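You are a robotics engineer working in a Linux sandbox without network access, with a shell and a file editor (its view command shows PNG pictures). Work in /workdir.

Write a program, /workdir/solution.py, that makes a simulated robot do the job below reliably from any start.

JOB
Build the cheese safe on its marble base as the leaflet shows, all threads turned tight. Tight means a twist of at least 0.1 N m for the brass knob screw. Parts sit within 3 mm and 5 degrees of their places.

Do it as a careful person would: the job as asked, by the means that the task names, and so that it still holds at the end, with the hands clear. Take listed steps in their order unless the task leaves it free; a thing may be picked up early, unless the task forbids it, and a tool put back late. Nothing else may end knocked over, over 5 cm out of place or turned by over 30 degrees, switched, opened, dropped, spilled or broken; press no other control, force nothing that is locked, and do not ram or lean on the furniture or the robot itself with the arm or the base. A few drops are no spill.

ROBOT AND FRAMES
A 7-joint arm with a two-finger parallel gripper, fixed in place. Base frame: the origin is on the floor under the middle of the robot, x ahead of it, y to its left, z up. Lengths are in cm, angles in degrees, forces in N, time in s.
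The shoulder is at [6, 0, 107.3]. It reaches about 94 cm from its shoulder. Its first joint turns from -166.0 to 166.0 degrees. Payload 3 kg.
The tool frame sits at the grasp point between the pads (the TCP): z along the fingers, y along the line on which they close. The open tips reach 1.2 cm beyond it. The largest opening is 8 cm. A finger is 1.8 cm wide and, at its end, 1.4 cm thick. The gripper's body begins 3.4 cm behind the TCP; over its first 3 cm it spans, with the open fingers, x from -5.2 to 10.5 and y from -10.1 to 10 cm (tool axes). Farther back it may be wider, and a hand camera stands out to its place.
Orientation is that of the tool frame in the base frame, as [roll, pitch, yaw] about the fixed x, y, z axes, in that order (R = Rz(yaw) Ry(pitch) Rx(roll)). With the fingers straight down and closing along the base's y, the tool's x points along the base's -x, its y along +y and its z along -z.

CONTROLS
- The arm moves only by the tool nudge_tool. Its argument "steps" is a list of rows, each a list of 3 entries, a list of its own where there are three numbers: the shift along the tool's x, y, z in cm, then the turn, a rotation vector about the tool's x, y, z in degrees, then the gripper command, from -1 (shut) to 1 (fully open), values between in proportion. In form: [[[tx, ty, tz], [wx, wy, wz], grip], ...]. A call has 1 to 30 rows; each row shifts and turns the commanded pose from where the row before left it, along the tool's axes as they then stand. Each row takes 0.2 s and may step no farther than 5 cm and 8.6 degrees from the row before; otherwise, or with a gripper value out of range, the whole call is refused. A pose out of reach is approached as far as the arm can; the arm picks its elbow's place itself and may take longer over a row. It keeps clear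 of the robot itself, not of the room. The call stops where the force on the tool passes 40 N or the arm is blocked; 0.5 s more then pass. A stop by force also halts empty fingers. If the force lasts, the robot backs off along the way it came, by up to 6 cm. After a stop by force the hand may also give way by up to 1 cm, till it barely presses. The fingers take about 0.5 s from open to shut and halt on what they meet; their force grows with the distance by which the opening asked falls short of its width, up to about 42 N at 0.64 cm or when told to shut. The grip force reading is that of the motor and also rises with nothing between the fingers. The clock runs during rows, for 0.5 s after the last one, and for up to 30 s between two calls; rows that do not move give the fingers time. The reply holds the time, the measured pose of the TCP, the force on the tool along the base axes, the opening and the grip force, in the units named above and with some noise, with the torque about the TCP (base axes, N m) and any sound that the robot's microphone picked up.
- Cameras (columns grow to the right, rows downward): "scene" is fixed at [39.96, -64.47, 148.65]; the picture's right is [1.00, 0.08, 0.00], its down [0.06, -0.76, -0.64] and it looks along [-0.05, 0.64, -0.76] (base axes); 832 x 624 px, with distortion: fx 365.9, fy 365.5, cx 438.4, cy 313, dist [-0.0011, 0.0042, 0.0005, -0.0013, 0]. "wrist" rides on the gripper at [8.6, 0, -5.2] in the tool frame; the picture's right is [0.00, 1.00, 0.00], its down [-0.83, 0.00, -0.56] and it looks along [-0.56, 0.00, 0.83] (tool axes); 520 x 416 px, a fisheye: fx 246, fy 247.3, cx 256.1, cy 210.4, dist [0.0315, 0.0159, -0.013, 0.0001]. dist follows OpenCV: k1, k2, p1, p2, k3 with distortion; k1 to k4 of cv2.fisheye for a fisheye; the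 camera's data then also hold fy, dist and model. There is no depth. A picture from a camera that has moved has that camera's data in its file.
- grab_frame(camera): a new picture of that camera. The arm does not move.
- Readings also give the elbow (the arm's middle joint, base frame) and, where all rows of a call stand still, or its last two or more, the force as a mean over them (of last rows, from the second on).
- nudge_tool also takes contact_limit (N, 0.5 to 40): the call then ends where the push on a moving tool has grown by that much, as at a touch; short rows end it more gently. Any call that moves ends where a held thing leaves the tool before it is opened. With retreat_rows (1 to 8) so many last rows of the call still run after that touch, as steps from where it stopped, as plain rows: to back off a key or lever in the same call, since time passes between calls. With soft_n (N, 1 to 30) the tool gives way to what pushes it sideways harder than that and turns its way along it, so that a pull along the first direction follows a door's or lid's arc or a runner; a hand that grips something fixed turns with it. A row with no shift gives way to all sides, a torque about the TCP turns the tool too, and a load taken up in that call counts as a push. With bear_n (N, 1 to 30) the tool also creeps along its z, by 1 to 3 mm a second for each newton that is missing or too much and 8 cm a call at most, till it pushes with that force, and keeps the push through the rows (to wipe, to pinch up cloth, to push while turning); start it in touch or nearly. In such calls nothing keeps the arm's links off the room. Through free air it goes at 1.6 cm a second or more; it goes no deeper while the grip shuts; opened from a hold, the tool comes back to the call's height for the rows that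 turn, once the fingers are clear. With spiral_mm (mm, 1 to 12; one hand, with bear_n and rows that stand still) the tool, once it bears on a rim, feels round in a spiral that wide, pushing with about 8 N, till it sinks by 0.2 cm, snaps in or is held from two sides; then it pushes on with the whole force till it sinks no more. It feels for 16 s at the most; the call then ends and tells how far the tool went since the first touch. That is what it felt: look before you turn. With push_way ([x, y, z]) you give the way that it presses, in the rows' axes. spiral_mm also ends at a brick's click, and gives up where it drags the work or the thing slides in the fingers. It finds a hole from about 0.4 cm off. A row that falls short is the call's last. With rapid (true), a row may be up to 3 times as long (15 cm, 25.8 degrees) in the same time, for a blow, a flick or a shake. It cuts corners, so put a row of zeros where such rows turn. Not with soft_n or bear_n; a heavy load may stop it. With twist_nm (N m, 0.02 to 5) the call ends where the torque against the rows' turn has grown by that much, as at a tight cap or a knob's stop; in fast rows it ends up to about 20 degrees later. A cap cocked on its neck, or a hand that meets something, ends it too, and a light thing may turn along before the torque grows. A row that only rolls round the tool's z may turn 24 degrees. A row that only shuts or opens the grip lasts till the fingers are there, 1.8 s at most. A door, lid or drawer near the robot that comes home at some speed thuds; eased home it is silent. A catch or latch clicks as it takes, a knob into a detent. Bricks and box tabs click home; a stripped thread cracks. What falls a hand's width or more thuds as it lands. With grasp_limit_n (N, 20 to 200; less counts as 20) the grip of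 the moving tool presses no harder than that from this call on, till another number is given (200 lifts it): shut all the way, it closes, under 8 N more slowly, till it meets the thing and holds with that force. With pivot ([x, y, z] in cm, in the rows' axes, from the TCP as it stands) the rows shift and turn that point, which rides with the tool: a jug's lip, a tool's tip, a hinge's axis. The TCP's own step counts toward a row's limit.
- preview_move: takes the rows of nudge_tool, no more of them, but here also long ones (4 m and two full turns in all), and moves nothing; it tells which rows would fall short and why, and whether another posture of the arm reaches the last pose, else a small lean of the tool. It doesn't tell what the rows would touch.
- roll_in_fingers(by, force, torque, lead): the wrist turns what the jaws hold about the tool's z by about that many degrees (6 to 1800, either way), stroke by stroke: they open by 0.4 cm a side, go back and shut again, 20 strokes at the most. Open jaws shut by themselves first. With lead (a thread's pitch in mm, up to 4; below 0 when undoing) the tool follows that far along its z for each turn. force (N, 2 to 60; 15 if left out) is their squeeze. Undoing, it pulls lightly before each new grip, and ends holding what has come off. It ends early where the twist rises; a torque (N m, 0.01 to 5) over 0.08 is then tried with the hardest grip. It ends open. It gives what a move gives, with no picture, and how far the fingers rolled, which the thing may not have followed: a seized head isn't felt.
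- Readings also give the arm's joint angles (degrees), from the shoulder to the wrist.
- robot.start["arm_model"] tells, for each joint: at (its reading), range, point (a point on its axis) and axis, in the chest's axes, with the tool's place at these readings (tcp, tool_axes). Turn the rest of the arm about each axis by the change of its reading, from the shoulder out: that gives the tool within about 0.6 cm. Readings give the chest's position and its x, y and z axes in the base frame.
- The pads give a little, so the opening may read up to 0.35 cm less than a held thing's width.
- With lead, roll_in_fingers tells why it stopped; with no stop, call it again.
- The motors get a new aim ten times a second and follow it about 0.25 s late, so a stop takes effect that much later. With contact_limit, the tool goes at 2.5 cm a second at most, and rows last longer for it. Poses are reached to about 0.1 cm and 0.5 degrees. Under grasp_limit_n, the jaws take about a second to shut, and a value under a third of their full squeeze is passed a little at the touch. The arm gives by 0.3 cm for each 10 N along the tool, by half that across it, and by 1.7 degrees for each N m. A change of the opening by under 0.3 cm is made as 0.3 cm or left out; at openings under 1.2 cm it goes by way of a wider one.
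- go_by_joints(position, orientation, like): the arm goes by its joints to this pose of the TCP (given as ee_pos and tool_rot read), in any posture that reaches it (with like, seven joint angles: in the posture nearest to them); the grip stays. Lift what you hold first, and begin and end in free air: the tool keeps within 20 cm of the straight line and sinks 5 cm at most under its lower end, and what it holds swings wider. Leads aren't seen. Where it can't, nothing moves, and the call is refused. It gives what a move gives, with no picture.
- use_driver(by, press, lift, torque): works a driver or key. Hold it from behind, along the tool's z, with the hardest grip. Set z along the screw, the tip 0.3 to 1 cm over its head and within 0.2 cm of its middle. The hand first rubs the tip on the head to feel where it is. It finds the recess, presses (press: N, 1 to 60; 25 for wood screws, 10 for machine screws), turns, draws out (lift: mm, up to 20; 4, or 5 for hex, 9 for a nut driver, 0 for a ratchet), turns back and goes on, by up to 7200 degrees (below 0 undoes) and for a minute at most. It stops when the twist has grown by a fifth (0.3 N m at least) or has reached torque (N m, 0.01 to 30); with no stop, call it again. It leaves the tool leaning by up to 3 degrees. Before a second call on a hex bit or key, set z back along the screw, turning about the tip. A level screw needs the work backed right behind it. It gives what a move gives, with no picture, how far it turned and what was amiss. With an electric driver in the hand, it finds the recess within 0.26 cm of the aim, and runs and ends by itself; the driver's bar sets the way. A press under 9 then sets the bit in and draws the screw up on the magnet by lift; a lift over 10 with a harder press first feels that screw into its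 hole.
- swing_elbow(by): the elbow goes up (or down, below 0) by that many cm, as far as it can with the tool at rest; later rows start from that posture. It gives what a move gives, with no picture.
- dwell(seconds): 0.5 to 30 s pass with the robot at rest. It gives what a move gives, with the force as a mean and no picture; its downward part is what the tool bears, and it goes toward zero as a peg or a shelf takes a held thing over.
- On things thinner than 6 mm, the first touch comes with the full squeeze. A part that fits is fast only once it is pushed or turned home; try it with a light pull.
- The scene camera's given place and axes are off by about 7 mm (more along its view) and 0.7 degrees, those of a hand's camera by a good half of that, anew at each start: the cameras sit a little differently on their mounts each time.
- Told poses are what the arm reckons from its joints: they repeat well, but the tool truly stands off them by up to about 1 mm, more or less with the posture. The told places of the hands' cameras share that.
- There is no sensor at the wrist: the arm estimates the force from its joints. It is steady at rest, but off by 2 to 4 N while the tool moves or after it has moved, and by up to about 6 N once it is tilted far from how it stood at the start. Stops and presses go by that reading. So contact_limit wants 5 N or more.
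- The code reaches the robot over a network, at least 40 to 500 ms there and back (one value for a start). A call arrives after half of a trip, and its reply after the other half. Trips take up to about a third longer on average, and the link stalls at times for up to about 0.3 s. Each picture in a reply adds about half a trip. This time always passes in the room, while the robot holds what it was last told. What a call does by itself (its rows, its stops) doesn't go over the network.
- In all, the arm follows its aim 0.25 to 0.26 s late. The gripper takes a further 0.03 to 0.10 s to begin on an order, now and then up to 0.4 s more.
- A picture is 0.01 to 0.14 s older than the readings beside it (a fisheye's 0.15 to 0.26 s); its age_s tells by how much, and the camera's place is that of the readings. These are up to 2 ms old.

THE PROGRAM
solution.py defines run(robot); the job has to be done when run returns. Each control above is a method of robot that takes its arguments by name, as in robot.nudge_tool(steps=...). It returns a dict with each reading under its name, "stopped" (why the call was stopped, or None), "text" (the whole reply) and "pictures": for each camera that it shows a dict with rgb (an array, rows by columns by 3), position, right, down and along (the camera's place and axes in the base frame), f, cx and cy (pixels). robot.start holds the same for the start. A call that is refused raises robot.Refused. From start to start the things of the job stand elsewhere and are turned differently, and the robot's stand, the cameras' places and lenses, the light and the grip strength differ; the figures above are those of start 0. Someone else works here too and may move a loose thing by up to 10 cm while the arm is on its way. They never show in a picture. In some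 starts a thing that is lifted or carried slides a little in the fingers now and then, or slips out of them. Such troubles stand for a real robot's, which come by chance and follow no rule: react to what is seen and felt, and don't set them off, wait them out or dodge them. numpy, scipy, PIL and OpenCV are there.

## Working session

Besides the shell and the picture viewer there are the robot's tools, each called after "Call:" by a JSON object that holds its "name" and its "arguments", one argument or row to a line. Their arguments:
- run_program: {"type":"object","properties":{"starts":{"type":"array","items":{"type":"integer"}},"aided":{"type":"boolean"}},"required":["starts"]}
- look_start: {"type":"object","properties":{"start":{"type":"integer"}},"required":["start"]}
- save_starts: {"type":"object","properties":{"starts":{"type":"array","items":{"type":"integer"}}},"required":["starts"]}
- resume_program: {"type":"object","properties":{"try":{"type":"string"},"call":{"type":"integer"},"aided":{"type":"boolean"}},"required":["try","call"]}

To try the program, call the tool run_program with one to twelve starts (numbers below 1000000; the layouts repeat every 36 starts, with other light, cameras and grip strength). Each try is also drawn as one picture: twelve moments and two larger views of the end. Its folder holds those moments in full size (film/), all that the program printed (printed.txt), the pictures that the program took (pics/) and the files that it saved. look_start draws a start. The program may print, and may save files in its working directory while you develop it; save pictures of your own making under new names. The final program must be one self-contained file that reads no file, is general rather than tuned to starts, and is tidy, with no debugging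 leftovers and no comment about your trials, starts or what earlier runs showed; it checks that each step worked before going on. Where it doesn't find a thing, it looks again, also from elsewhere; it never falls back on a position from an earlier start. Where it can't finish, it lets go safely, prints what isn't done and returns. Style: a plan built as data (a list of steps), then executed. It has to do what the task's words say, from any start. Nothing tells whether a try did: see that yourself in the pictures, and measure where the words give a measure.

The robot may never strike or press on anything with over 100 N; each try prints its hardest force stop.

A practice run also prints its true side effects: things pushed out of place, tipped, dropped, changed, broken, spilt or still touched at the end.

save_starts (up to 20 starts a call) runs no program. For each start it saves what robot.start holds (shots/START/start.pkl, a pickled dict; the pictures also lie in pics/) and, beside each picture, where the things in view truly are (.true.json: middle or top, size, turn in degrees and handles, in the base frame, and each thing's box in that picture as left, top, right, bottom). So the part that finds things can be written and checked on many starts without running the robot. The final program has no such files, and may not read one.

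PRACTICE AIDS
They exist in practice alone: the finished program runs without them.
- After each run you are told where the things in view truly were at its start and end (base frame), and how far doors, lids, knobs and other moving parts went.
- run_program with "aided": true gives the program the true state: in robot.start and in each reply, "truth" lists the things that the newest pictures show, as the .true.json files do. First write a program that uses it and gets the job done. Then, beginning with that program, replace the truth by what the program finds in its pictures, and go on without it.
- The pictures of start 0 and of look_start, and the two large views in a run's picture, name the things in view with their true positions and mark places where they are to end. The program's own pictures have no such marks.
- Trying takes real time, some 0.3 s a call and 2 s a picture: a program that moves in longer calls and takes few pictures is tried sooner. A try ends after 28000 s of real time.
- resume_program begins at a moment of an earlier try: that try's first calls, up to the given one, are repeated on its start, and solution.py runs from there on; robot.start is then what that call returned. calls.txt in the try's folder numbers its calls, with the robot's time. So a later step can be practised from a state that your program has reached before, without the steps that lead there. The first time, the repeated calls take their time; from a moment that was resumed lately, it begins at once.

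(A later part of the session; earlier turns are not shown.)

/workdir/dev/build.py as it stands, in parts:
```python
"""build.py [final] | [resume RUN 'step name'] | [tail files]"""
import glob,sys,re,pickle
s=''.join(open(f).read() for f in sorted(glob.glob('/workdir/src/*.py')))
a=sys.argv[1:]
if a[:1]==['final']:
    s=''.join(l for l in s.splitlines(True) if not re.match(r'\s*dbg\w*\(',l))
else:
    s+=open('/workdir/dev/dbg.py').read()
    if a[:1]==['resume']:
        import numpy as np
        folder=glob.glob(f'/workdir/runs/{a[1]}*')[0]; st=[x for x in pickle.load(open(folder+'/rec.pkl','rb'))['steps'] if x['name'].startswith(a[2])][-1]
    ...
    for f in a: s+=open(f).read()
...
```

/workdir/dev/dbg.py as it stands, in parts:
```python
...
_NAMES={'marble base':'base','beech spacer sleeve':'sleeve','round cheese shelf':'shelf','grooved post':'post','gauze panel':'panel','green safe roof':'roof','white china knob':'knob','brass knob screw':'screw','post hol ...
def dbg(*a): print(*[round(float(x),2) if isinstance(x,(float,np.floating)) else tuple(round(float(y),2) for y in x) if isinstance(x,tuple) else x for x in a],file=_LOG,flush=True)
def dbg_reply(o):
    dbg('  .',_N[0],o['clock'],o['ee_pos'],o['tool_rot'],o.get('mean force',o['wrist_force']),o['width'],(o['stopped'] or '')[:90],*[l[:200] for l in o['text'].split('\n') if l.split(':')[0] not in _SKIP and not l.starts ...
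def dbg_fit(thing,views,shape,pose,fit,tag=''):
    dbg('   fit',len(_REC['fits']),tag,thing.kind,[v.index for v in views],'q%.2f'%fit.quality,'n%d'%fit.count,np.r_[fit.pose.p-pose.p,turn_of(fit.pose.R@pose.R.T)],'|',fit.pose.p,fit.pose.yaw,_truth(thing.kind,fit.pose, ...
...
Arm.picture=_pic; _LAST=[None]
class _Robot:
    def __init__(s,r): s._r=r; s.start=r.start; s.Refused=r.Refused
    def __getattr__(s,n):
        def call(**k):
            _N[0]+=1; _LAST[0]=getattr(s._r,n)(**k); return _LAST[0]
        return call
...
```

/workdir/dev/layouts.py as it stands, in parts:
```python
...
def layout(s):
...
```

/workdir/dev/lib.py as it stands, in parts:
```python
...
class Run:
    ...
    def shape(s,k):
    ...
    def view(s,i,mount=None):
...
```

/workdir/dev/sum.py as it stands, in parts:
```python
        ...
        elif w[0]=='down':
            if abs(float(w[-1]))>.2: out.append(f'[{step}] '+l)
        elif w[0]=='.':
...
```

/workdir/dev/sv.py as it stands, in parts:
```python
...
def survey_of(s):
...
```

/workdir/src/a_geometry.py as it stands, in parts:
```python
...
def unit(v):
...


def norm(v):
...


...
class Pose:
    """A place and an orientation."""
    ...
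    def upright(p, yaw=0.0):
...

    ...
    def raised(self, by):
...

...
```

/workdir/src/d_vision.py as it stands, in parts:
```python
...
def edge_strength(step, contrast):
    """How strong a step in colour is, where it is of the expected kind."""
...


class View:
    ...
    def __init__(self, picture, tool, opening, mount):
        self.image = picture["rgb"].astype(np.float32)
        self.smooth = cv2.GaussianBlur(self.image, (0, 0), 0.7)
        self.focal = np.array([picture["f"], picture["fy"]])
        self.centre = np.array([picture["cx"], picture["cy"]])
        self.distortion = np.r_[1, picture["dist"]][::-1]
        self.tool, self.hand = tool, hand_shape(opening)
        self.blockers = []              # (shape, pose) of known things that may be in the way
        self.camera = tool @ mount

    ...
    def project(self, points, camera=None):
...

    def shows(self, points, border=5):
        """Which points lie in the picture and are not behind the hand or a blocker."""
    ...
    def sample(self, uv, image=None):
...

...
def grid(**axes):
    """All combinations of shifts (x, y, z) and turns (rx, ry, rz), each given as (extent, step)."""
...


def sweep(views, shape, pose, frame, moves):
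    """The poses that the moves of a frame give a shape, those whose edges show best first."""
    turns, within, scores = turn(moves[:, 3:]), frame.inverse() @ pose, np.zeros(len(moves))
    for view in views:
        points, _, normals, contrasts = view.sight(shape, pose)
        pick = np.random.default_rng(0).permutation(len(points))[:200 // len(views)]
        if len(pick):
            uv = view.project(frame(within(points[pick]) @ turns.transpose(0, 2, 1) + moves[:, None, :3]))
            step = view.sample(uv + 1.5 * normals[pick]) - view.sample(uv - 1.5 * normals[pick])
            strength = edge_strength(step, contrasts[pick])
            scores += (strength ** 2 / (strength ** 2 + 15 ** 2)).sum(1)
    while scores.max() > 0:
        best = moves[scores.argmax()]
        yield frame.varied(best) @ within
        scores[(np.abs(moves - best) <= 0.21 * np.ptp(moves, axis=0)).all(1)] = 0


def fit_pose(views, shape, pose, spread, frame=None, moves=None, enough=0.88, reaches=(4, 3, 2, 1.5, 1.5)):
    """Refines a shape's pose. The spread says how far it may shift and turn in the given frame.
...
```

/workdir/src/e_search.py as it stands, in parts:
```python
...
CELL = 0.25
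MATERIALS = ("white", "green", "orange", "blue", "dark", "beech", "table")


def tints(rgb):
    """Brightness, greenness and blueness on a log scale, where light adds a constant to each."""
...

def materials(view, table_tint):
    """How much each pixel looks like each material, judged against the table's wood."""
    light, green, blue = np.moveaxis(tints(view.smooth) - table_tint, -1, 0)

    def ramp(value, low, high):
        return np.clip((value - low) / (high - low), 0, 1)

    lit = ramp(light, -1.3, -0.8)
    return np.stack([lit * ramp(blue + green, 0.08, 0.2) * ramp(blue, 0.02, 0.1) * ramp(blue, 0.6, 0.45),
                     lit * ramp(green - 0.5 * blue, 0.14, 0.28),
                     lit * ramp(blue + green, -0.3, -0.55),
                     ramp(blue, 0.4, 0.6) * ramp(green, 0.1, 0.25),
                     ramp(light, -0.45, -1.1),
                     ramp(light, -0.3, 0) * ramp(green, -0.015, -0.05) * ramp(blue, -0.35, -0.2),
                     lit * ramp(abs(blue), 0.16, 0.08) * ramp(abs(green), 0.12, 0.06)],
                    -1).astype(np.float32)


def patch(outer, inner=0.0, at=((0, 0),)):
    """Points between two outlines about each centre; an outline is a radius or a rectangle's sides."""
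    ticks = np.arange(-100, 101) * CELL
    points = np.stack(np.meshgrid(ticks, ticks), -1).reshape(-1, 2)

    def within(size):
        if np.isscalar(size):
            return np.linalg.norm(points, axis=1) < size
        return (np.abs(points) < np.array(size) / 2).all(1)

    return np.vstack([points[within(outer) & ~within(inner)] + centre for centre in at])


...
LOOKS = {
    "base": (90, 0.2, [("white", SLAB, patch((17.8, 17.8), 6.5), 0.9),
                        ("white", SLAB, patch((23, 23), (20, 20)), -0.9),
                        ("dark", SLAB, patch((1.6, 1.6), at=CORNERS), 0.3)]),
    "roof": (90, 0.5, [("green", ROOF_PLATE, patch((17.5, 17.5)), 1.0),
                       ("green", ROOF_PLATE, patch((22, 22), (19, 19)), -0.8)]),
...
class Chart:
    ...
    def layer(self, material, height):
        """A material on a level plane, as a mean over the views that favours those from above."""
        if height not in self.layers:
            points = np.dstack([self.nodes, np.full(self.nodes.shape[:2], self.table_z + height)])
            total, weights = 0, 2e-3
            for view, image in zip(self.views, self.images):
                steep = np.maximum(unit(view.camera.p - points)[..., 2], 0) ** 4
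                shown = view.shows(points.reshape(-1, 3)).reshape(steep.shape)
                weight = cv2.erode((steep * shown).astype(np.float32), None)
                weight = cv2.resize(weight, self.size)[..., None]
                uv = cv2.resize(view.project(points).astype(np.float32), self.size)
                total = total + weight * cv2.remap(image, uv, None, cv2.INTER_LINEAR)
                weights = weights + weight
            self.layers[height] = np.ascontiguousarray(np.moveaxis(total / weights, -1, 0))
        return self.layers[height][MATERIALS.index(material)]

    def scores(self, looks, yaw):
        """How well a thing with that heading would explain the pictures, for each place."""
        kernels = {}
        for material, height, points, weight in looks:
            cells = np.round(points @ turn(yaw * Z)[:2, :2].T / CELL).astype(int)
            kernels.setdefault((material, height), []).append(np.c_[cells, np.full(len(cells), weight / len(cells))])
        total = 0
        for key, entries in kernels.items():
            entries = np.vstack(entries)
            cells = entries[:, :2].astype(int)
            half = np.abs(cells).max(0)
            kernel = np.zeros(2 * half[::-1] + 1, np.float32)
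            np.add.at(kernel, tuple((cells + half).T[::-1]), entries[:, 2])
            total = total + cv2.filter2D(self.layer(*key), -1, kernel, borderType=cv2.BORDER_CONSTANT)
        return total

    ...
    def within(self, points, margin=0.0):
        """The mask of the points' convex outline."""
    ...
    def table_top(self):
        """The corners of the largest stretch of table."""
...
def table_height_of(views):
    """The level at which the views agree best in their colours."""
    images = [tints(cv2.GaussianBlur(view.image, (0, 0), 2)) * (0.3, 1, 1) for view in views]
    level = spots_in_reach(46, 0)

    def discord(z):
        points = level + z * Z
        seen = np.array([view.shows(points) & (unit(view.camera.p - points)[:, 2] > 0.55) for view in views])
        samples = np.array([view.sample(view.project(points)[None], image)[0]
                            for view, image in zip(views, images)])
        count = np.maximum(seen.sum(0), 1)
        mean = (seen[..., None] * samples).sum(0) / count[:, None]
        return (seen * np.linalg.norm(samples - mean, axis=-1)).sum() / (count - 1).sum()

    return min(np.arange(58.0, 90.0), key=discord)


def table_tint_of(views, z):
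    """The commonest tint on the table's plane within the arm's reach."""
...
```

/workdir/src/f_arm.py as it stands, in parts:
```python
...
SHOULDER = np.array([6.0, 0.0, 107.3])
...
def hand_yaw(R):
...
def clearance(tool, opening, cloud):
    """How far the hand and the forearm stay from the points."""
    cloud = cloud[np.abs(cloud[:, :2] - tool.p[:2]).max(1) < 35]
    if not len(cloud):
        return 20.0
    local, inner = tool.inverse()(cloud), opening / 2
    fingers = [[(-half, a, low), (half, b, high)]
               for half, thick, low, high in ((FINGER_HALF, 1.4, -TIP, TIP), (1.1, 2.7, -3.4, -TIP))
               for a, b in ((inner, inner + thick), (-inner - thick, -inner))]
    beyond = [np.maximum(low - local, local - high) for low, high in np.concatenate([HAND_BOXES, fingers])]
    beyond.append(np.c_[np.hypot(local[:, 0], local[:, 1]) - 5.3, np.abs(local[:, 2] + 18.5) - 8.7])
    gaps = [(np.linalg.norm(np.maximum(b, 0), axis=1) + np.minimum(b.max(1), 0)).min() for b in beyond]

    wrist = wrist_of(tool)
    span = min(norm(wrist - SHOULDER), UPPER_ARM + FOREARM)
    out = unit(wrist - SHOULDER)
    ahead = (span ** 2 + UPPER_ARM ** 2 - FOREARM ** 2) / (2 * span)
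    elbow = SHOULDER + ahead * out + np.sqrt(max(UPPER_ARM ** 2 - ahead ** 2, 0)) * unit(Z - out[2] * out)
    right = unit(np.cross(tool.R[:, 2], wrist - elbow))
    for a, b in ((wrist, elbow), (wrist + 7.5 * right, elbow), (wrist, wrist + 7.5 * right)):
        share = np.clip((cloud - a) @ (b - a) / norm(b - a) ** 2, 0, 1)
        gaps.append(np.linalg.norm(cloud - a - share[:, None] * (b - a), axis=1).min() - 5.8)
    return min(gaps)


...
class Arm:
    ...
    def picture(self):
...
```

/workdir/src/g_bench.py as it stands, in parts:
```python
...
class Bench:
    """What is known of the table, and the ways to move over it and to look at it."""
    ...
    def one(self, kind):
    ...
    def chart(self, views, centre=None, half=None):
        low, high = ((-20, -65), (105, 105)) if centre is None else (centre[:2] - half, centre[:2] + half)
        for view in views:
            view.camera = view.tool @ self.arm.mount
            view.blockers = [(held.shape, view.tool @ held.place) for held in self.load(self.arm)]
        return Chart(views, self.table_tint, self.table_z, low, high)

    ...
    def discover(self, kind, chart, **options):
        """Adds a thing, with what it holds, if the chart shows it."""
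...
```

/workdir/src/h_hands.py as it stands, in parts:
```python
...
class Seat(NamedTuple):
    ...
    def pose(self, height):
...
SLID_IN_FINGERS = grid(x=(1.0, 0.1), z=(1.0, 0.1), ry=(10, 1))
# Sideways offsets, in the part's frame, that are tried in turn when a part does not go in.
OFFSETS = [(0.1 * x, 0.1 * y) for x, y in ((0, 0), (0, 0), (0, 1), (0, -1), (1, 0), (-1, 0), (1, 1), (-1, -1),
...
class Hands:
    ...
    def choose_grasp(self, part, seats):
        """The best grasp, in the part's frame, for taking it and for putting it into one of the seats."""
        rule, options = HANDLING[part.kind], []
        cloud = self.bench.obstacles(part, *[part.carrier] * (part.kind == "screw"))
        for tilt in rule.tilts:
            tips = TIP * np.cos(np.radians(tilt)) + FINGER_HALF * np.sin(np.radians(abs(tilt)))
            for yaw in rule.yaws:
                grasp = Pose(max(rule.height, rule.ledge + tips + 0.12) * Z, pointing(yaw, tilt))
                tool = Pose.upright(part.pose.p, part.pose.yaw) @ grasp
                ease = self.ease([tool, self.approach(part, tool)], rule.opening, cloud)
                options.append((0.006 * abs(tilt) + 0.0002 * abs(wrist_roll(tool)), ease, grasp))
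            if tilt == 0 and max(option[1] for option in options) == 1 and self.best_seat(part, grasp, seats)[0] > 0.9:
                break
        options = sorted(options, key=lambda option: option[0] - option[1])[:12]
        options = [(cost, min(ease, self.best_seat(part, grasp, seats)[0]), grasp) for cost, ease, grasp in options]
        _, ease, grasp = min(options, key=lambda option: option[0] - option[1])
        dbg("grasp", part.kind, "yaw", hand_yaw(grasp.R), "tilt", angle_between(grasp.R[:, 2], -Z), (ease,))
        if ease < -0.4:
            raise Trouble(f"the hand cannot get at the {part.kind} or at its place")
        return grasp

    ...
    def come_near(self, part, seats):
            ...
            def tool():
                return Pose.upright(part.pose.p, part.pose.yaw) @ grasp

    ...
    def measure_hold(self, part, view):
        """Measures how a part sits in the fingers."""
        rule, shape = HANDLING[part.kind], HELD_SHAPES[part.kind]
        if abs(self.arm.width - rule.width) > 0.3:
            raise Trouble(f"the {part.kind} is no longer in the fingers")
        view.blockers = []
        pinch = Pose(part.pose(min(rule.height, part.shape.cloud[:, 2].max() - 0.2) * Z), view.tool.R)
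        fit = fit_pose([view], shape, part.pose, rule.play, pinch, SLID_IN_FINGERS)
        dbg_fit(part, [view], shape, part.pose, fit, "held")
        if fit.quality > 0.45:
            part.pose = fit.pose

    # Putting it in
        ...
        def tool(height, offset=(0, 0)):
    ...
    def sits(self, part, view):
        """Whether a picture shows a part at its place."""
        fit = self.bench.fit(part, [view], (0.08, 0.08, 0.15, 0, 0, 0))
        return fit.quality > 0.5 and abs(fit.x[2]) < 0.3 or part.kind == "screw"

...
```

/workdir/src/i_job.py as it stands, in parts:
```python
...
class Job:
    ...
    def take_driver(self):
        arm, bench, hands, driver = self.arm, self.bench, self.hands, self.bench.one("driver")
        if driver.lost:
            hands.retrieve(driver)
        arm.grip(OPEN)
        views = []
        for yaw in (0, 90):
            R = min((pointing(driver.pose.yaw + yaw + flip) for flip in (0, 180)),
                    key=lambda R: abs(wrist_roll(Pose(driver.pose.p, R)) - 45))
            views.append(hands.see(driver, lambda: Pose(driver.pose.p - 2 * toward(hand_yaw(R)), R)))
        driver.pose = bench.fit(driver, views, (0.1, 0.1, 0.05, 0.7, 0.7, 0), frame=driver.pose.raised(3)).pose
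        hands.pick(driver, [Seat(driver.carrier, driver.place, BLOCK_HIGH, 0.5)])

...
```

View /workdir/view/a.png

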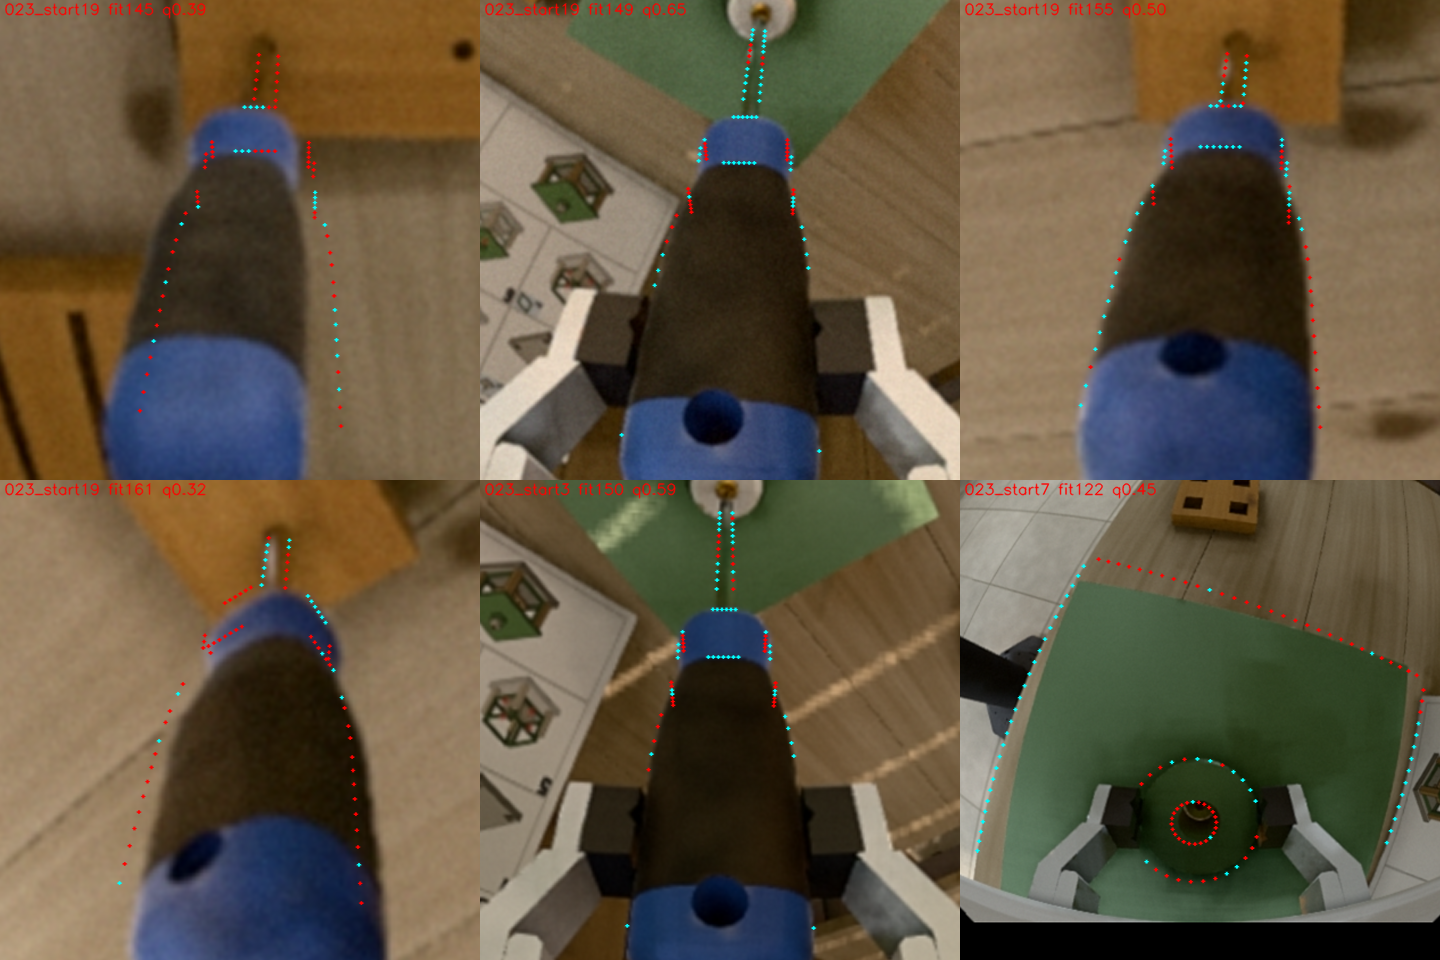

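```bash
cd /workdir; python3 - <<'E'
s=open('src/f_arm.py').read()
s=s.replace('''    right = unit(np.cross(tool.R[:, 2], wrist - elbow))
    for a, b in ((wrist, elbow), (wrist + 7.5 * right, elbow), (wrist, wrist + 7.5 * right)):''','''    fork = wrist + 7.5 * unit(np.cross(wrist - elbow, tool.R[:, 2]))
    for a, b in ((wrist, elbow), (fork, elbow), (wrist, fork)):''')
open('src/f_arm.py','w').write(s)
s=open('src/h_hands.py').read()
s=s.replace("tool = Pose.upright(part.pose.p, part.pose.yaw) @ grasp","tool = part.pose @ grasp").replace("return Pose.upright(part.pose.p, part.pose.yaw) @ grasp","return part.pose @ grasp")
s=s.replace('''        fit = fit_pose([view], shape, part.pose, rule.play, pinch, SLID_IN_FINGERS)
''','''        fit = fit_pose([view], shape, part.pose, rule.play, pinch, SLID_IN_FINGERS)
        if part.kind == "roof" and fit.quality < 0.8:
            level = Pose.upright(pinch.p, hand_yaw(view.tool.R))
            fit = fit_pose([view], shape, part.pose, (0.1, 0.1, 0.1, 0.3, 0.7, 1), level, SPUN_IN_FINGERS)
''')
s=s.replace('''# Sideways offsets''','''SPUN_IN_FINGERS = grid(x=(0.45, 0.15), z=(1.2, 0.12), ry=(7.5, 1.5), rz=(10, 1))
LEANT_IN_HOLE = grid(rx=(5, 0.4), ry=(5, 0.4))
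# Sideways offsets''')
s=s.replace('''        fit = self.bench.fit(part, [view], (0.08, 0.08, 0.15, 0, 0, 0))
''','''        if part.kind == "driver":
            return self.bench.fit(part, [view], (0.1, 0.1, 0.1, 0.7, 0.7, 0), frame=part.pose.raised(2),
                                  moves=LEANT_IN_HOLE).quality > 0.45
        fit = self.bench.fit(part, [view], (0.08, 0.08, 0.15, 0, 0, 0))
''')
open('src/h_hands.py','w').write(s)
s=open('src/i_job.py').read()
s=s.replace("frame=driver.pose.raised(3)).pose","frame=driver.pose.raised(2),\n                                moves=LEANT_IN_HOLE).pose")
open('src/i_job.py','w').write(s)
s=open('dev/dbg.py').read()
s=s.replace("class _Robot:","""_SEEN={}
def _watch(o):
    for t in o.get('truth',[]):
        k=_NAMES.get(t['name'],t['name'])
        if k in('post','panel'): continue
        c=np.array(t['centre']); old=_SEEN.get(k); _SEEN[k]=(c,_N[0])
        if old is not None and norm(c-old[0])>1 and abs(c[2]-old[0][2])<.3 and c[2]<(83 if k=='base' else 77): dbg('MOVED',k,old[0],'->',c,'calls',old[1],_N[0])
class _Robot:""").replace("_LAST[0]=getattr(s._r,n)(**k); return","_LAST[0]=getattr(s._r,n)(**k); _watch(_LAST[0]); return")
s=s.replace("o.get('mean force',o['wrist_force']),o['width'],","o.get('mean force',o['wrist_force']),'E%s J%s'%(o['elbow'],o['joint angles']) if 0 else '',o['width'],")
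s=s.replace("def dbg_reply(o):\n","def dbg_reply(o):\n    _REC.setdefault('arm',[]).append((_N[0],o['ee_pos'],o['tool_rot'],o['elbow'],o['joint angles']))\n")
open('dev/dbg.py','w').write(s)
s=open('dev/sum.py').read()
s=s.replace("if abs(float(w[-1]))>.2:","if not -.45<float(w[-1])<.2:")
open('dev/sum.py','w').write(s)
E
cat > /tmp/c.py <<'E'
exec(open('/workdir/dev/lib.py').read())
import time
r=Run('023_start19')
for n in (145,155,157,159,161):
    V,sh,p0,p1=r.fit(n); f=fit_pose(V,sh,p0,(0.1,0.1,0.1,0.7,0.7,0),p0.raised(2),LEANT_IN_HOLE); print(n,f.quality,f.pose.lean,f.pose([0,0,10.3]),[t['centre'] for t in V[0].truth if 'cross' in t['name']])
r=Run('023_start7')
for n in (122,123,124,125,126,127):
    V,sh,p0,p1=r.fit(n); v=V[0]; t0=time.time(); level=Pose.upright(p0(2.55*Z),hand_yaw(v.tool.R)); f=fit_pose(V,sh,p0,(0.1, 0.1, 0.1, 0.3, 0.7, 1),level,SPUN_IN_FINGERS)
    print(n,f.quality,f.pose.lean,f.pose.yaw,f.pose([0,0,1.4]),[(t['centre'],t['yaw'],t['tilt']) for t in V[0].truth if 'roof' in t['name']],time.time()-t0)
exec(open('/workdir/dev/layouts.py').read())
E
python3 /tmp/c.py; cat dev/layouts.py
```

```text
145 0.718562874251497 2.0616001611489088 [69.494  4.051 84.842] [[69.2, 4.0, 84.8]]
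155 0.7195121951219512 1.5831168047714623 [69.489  4.088 84.752] [[69.1, 3.9, 84.8]]
157 0.5945945945945946 1.734057549638657 [69.489  4.021 84.825] [[69.1, 3.9, 84.8]]
159 0.5733333333333334 1.1707419279396183 [69.478  4.03  84.846] [[69.1, 3.9, 84.8]]
161 0.64 1.1342771162206116 [69.482  3.994 84.851] [[69.1, 3.9, 84.8]]
exec(open('/workdir/dev/sv.py').read())
import json
def layout(s):
    T={}
    for f in sorted(glob.glob(f'/workdir/shots/{s}/pics/*.true.json')):
        L={}
        for t in json.load(open(f))['things']:
            if t['name'] in NAMES: L.setdefault(NAMES[t['name']],[]).append(Pose.upright([*t['centre'][:2],t['foot_top_z'][0]],t['yaw']))
        for k,v in L.items():
            if len(v)>len(T.get(k,[])): T[k]=v
    return T
if __name__=='__main__':
    ims=[]
    for s in range(36):
        T=layout(s); im=np.full((330,300,3),255,np.uint8); k=2.4
        px=lambda p:(np.c_[p[:,0]+10,95-p[:,1]]*k).astype(np.int32)
        cv2.circle(im,tuple(px(SHOULDER[None])[0]),int(80*k),(200,200,200),1); cv2.circle(im,tuple(px(SHOULDER[None])[0]),4,(0,0,0),-1)
        col=dict(base=(90,90,90),roof=(0,160,0),sleeve=(255,0,0),shelf=(220,150,100),knob=(0,0,255),panel=(0,100,0),post=(120,60,0),block=(255,140,0),stand=(255,140,0),rack=(255,140,0),driver=(0,0,255),screw=(0,0,0),leaflet=(200,0,200))
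        for kind,v in T.items():
            for p in v:
                if kind=='leaflet': p=p@Pose([0,-9.3,0])
                cv2.polylines(im,[cv2.convexHull(px(p(SHAPES[kind].cloud)))],True,col[kind],1,cv2.LINE_AA)
        ims.append(label(im,f"{s} {[k[:3] for k in col if k not in T]}"))
    save('layouts',ims,6)Traceback (most recent call last):
  File "/tmp/c.py", line 8, in <module>
    V,sh,p0,p1=r.fit(n); v=V[0]; t0=time.time(); level=Pose.upright(p0(2.55*Z),hand_yaw(v.tool.R)); f=fit_pose(V,sh,p0,(0.1, 0.1, 0.1, 0.3, 0.7, 1),level,SPUN_IN_FINGERS)
                                                                                                      ~~~~~~~~^^^^^^^^^^^^^^^^^^^^^^^^^^^^^^^^^^^^^^^^^^^^^^^^^^^^^^^^^^^^
  File "/workdir/src/d_vision.py", line 197, in fit_pose
    others = [refine(start) for start in islice(sweep(views, shape, pose, frame, moves), 3)]
                                         ~~~~~~^^^^^^^^^^^^^^^^^^^^^^^^^^^^^^^^^^^^^^^^^^^^
  File "/workdir/src/d_vision.py", line 170, in sweep
    step = view.sample(uv + 1.5 * normals[pick]) - view.sample(uv - 1.5 * normals[pick])
           ~~~~~~~~~~~^^^^^^^^^^^^^^^^^^^^^^^^^^
  File "/workdir/src/d_vision.py", line 66, in sample
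    return cv2.remap(self.smooth if image is None else image, uv[..., 0], uv[..., 1],
           ~~~~~~~~~^^^^^^^^^^^^^^^^^^^^^^^^^^^^^^^^^^^^^^^^^^^^^^^^^^^^^^^^^^^^^^^^^
                     cv2.INTER_CUBIC, borderMode=cv2.BORDER_REPLICATE)
                     ^^^^^^^^^^^^^^^^^^^^^^^^^^^^^^^^^^^^^^^^^^^^^^^^^
cv2.error: OpenCV(4.12.0) /io/opencv/modules/imgproc/src/imgwarp.cpp:1713: error: (-215:Assertion failed) dst.cols < SHRT_MAX && dst.rows < SHRT_MAX && src.cols < SHRT_MAX && src.rows < SHRT_MAX in function 'remap'
```

```bash
cd /workdir; python3 - <<'E'
s=open('src/d_vision.py').read()
old=s[s.index('        if len(pick):\n            uv = view.project(frame'):s.index('    while scores.max() > 0:')]
new='''        for batch in np.array_split(np.arange(len(moves)), len(moves) // 5000 + 1) if len(pick) else ():
            moved = within(points[pick]) @ turns[batch].transpose(0, 2, 1) + moves[batch, None, :3]
            uv = view.project(frame(moved))
            step = view.sample(uv + 1.5 * normals[pick]) - view.sample(uv - 1.5 * normals[pick])
            strength = edge_strength(step, contrasts[pick])
            scores[batch] += (strength ** 2 / (strength ** 2 + 15 ** 2)).sum(1)
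'''
open('src/d_vision.py','w').write(s.replace(old,new))
E
sed -i '$d' /tmp/c.py; cat >> /tmp/c.py <<'E'
__name__='x'
exec(open('/workdir/dev/layouts.py').read())
R=lambda p:norm(p.p[:2]-SHOULDER[:2])
for k in ('driver','screw','sleeve','knob','roof','base','shelf'):
    print(k,[ (s,round(R(layout(s)[k][0]))) for s in range(36) if k in layout(s) and R(layout(s)[k][0])>(70 if k=='base' else 77)])
E
python3 /tmp/c.py | tail -13
```

```text
122 0.8760330578512396 0.7947158905639051 140.37663433914935 [48.898 55.842 91.071] [([48.8, 55.8, 91.2], -40.0, 1)] 1.9261372089385986
123 0.5867768595041323 6.811439336659632 139.71910257331496 [48.878 55.601 92.72 ] [([48.8, 55.9, 91.1], -39.0, 2)] 1.5233335494995117
124 0.6311475409836066 6.786905494957719 139.86796232209826 [48.576 55.689 92.302] [([48.9, 55.9, 91.0], -39.0, 3)] 1.4859352111816406
125 0.6311475409836066 6.366997801344844 139.8987355116264 [48.517 55.725 92.314] [([48.9, 55.9, 90.9], -38.0, 5)] 1.4334924221038818
126 0.568 8.010655162486211 141.4014717171984 [48.873 55.793 90.756] [([48.9, 55.9, 90.8], -38.0, 9)] 1.4060804843902588
127 0.5041322314049587 3.071035019565511 137.39956592247344 [48.901 55.729 92.526] [([49.0, 56.0, 90.9], -39.0, 10)] 1.4551212787628174
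driver [(7, 80), (31, 79)]
screw []
sleeve [(9, 77), (11, 88), (17, 78), (19, 81), (21, 79), (24, 79)]
knob [(0, 78), (2, 80), (4, 81), (18, 79)]
roof [(1, 78), (2, 78), (3, 88), (4, 88), (5, 84), (7, 87), (10, 79), (11, 87), (12, 82), (13, 83), (14, 80), (15, 82), (16, 79), (18, 79), (20, 83), (23, 85), (24, 84), (26, 83), (29, 88), (30, 83), (31, 80), (33, 87), (35, 81)]
base [(7, 70), (29, 79), (33, 72)]
shelf []
```

```bash
cd /workdir; python3 dev/build.py
```

```text
(no output)
```

Call:
{"name": "run_program", "arguments": {
  "starts": [0,2,4,5,6,8,9,12,13,14,15,17],
  "aided": true
}}

```text
start 0: the simulator could not run this start; take another

start 2: the simulator could not run this start; take another

start 4: the simulator could not run this start; take another

start 5: the simulator could not run this start; take another

start 6: the simulator could not run this start; take another

start 8: the simulator could not run this start; take another

start 9: the simulator could not run this start; take another

start 12: the simulator could not run this start; take another

start 13: the simulator could not run this start; take another

start 14: the simulator could not run this start; take another

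start 15: the simulator could not run this start; take another

start 17: the simulator could not run this start; take another
```

```bash
cd /workdir; ls runs | tail -14; ls runs/024_start0 2>/dev/null; df -h /workdir /tmp | cat; free -g; nproc; du -sh runs
```

```text
023_start3
023_start7
024_start0
024_start12
024_start13
024_start14
024_start15
024_start17
024_start2
024_start4
024_start5
024_start6
024_start8
024_start9
pics
printed.txt
solution.py
trace.txt
Filesystem      Size  Used Avail Use% Mounted on
/dev/vda        252G  2.7G   79G   4% /
/dev/vda        252G  2.7G   79G   4% /
               total        used        free      shared  buff/cache   available
Mem:               3           0           3           0           0           3
Swap:              0           0           0
2
1009M	runs
```

```bash
cd /workdir; for d in runs/024*; do echo "$d $(ls $d/pics | wc -l) $(stat -c %y $d/trace.txt | cut -c12-19) $(grep STEP $d/trace.txt | tail -1) | $(tail -1 $d/trace.txt | cut -c1-40) | $(head -c 200 $d/printed.txt)"; done; python3 dev/sum.py 024 | cut -c1-190; dmesg 2>/dev/null | tail -5
```

```text
runs/024_start0 40 19:26:59 STEP find the parts call 41 cpu 6 | find shelf [(1.78, array([57.6 , 12.99,  | 
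runs/024_start12 40 20:21:03 STEP slide the sleeve over the rod call 41 cpu 327 | STEP slide the sleeve over the rod call  | 
runs/024_start13 40 20:21:05 STEP slide the sleeve over the rod call 41 cpu 330 | STEP slide the sleeve over the rod call  | 
runs/024_start14 40 20:20:56 STEP slide the sleeve over the rod call 41 cpu 345 | STEP slide the sleeve over the rod call  | 
runs/024_start15 40 20:20:58 STEP slide the sleeve over the rod call 41 cpu 341 | STEP slide the sleeve over the rod call  | 
runs/024_start17 40 20:20:38 STEP slide the sleeve over the rod call 41 cpu 343 | STEP slide the sleeve over the rod call  | 
runs/024_start2 40 20:20:56 STEP slide the sleeve over the rod call 41 cpu 339 | STEP slide the sleeve over the rod call  | 
runs/024_start4 40 20:20:39 STEP slide the sleeve over the rod call 41 cpu 343 | STEP slide the sleeve over the rod call  | 
runs/024_start5 40 20:20:35 STEP slide the sleeve over the rod call 41 cpu 339 | STEP slide the sleeve over the rod call  | 
runs/024_start6 40 20:21:07 STEP slide the sleeve over the rod call 41 cpu 354 | STEP slide the sleeve over the rod call  | 
runs/024_start8 50 20:20:29 STEP slide the shelf over the rod call 63 cpu 325 | STEP slide the shelf over the rod call 6 | 
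runs/024_start9 40 20:20:44 STEP slide the sleeve over the rod call 41 cpu 338 | STEP slide the sleeve over the rod call  | 
== 024_start0 last: find the parts 41 stuck {}
== 024_start12 last: slide the sleeve over the rod 41 stuck {}
== 024_start13 last: slide the sleeve over the rod 41 stuck {}
== 024_start14 last: slide the sleeve over the rod 41 stuck {}
== 024_start15 last: slide the sleeve over the rod 41 stuck {}
== 024_start17 last: slide the sleeve over the rod 41 stuck {}
== 024_start2 last: slide the sleeve over the rod 41 stuck {}
== 024_start4 last: slide the sleeve over the rod 41 stuck {}
== 024_start5 last: slide the sleeve over the rod 41 stuck {}
== 024_start6 last: slide the sleeve over the rod 41 stuck {}
== 024_start8 last: slide the shelf over the rod 63 stuck {}
== 024_start9 last: slide the sleeve over the rod 41 stuck {}
```

```bash
cd /workdir
cat > /tmp/m.py <<'E'
import resource,time
rss=lambda t:print(t,resource.getrusage(0).ru_maxrss//1024,'MB cpu %.1f'%time.process_time(),flush=True)
exec(open('/workdir/dev/lib.py').read()); rss('imports')
r=Run('023_start3'); st=r.rec['steps'][1]
class A: pass
arm=A(); arm.mount=Pose(*st['mount']); b=Bench(arm)
V=[r.view(i) for i in range(13)]; rss('views')
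b.table_z=table_height_of(V); b.table_tint=table_tint_of(V,b.table_z); rss('height')
c=b.chart(V); b.table_top=c.table_top(); rss('chart')
b.discover('base',c); rss('base')
b.table_z=st['table'][0]; del c
c=b.chart(V)
for k in LOOKS:
    if k!='base': b.discover(k,c); rss(k+str(b.one(k).pose.p))
E
python3 /tmp/m.py
```

```text
imports 97 MB cpu 1.2
views 167 MB cpu 1.5
height 235 MB cpu 3.1
chart 296 MB cpu 4.0
base 311 MB cpu 6.5
roof[30.608 84.352 73.991] 311 MB cpu 7.9
rack[63.743 41.988 73.991] 323 MB cpu 12.2
block[73.736 27.853 73.991] 341 MB cpu 16.1
stand[16.124 70.998 73.991] 359 MB cpu 18.9
shelf[24.154 59.278 73.991] 369 MB cpu 19.9
leaflet[72.648 64.93  73.991] 387 MB cpu 27.0
knob[44.617 37.026 73.991] 396 MB cpu 28.3
sleeve[58.911 27.399 73.991] 406 MB cpu 29.1
```

```bash
cd /workdir; python3 - <<'E'
s=open('src/d_vision.py').read()
s=s.replace('''        self.image = picture["rgb"].astype(np.float32)
        self.smooth = cv2.GaussianBlur(self.image, (0, 0), 0.7)
''','''        self.image = cv2.GaussianBlur(picture["rgb"].astype(np.float32), (0, 0), 0.7)
''').replace("self.smooth if image is None","self.image if image is None").replace("len(moves) // 5000 + 1","len(moves) // 1000 + 1")
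open('src/d_vision.py','w').write(s)
s=open('src/e_search.py').read()
s=s.replace('''MATERIALS = ("white", "green", "orange", "blue", "dark", "beech", "table")
''','')
old=s[s.index('def materials'):s.index('def patch')]
new='''def materials(view, table_tint):
    """How much each pixel looks like each material, from 0 to 255, judged against the table's wood."""
    light, green, blue = np.moveaxis(tints(view.image) - table_tint, -1, 0)

    def ramp(value, low, high):
        return np.clip((value - low) / (high - low), 0, 1)

    lit = ramp(light, -1.3, -0.8)
    shares = {"white": lit * ramp(blue + green, 0.08, 0.2) * ramp(blue, 0.02, 0.1) * ramp(blue, 0.6, 0.45),
              "green": lit * ramp(green - 0.5 * blue, 0.14, 0.28),
              "orange": lit * ramp(blue + green, -0.3, -0.55),
              "blue": ramp(blue, 0.4, 0.6) * ramp(green, 0.1, 0.25),
              "dark": ramp(light, -0.45, -1.1),
              "beech": ramp(light, -0.3, 0) * ramp(green, -0.015, -0.05) * ramp(blue, -0.35, -0.2),
              "table": lit * ramp(abs(blue), 0.16, 0.08) * ramp(abs(green), 0.12, 0.06)}
    return {name: (255 * share).astype(np.uint8) for name, share in shares.items()}


'''
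s=s.replace(old,new)
old=s[s.index('        if height not in self.layers:'):s.index('    def scores')]
new='''        if (material, height) not in self.layers:
            points = np.dstack([self.nodes, np.full(self.nodes.shape[:2], self.table_z + height)])
            total, weights = 0, 2e-3
            for view, image in zip(self.views, self.images):
                steep = np.maximum(unit(view.camera.p - points)[..., 2], 0) ** 4
                shown = steep > 0.002
                shown[shown] = view.shows(points[shown])
                weight = cv2.resize(cv2.erode((steep * shown).astype(np.float32), None), self.size)
                uv = cv2.resize(view.project(points).astype(np.float32), self.size)
                total = total + weight * cv2.remap(image[material], uv, None, cv2.INTER_LINEAR)
                weights = weights + weight
            self.layers[material, height] = total / weights / 255
        return self.layers[material, height]

'''
s=s.replace(old,new)
s=s.replace('''    images = [tints(cv2.GaussianBlur(view.image, (0, 0), 2)) * (0.3, 1, 1) for view in views]
''','''    images = [tints(cv2.GaussianBlur(view.image, (0, 0), 2)) * np.float32([0.3, 1, 1]) for view in views]
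''')
open('src/e_search.py','w').write(s)
s=open('src/g_bench.py').read()
s=s.replace('''        low, high = ((-20, -65), (105, 105)) if centre is None else (centre[:2] - half, centre[:2] + half)
''','''        span = np.array([(-20, -65), (105, 105)]) if self.table_top is None else self.table_top
        low, high = (span.min(0), span.max(0)) if centre is None else (centre[:2] - half, centre[:2] + half)
''')
open('src/g_bench.py','w').write(s)
E
sed -i 's/^b.discover(.base.,c)/print(b.table_top.min(0),b.table_top.max(0)); b.discover("base",c)/' /tmp/m.py; python3 /tmp/m.py; OMP_NUM_THREADS=1 python3 /tmp/m.py | tail -1
```

```text
imports 97 MB cpu 0.9
views 137 MB cpu 1.1
height 174 MB cpu 2.6
chart 176 MB cpu 3.2
[-20.   -5.5] [104.75 104.75]
base 199 MB cpu 6.5
roof[30.608 84.352 73.991] 199 MB cpu 7.5
rack[63.743 41.988 73.991] 199 MB cpu 10.7
block[73.736 27.853 73.991] 199 MB cpu 12.9
stand[16.124 70.998 73.991] 199 MB cpu 15.1
shelf[24.154 59.278 73.991] 199 MB cpu 16.3
leaflet[72.648 64.93  73.991] 200 MB cpu 22.7
knob[44.617 37.026 73.991] 200 MB cpu 23.6
sleeve[58.911 27.399 73.991] 202 MB cpu 24.8
sleeve[58.911 27.399 73.991] 201 MB cpu 23.1
```

```bash
cd /workdir; rm -rf runs/024_*; python3 dev/build.py; (while true; do echo "$(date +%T) $(free -m | sed -n 2p)"; sleep 60; done > /tmp/mem.log 2>&1 &) ; sleep 1
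```

```text
(no output)
```

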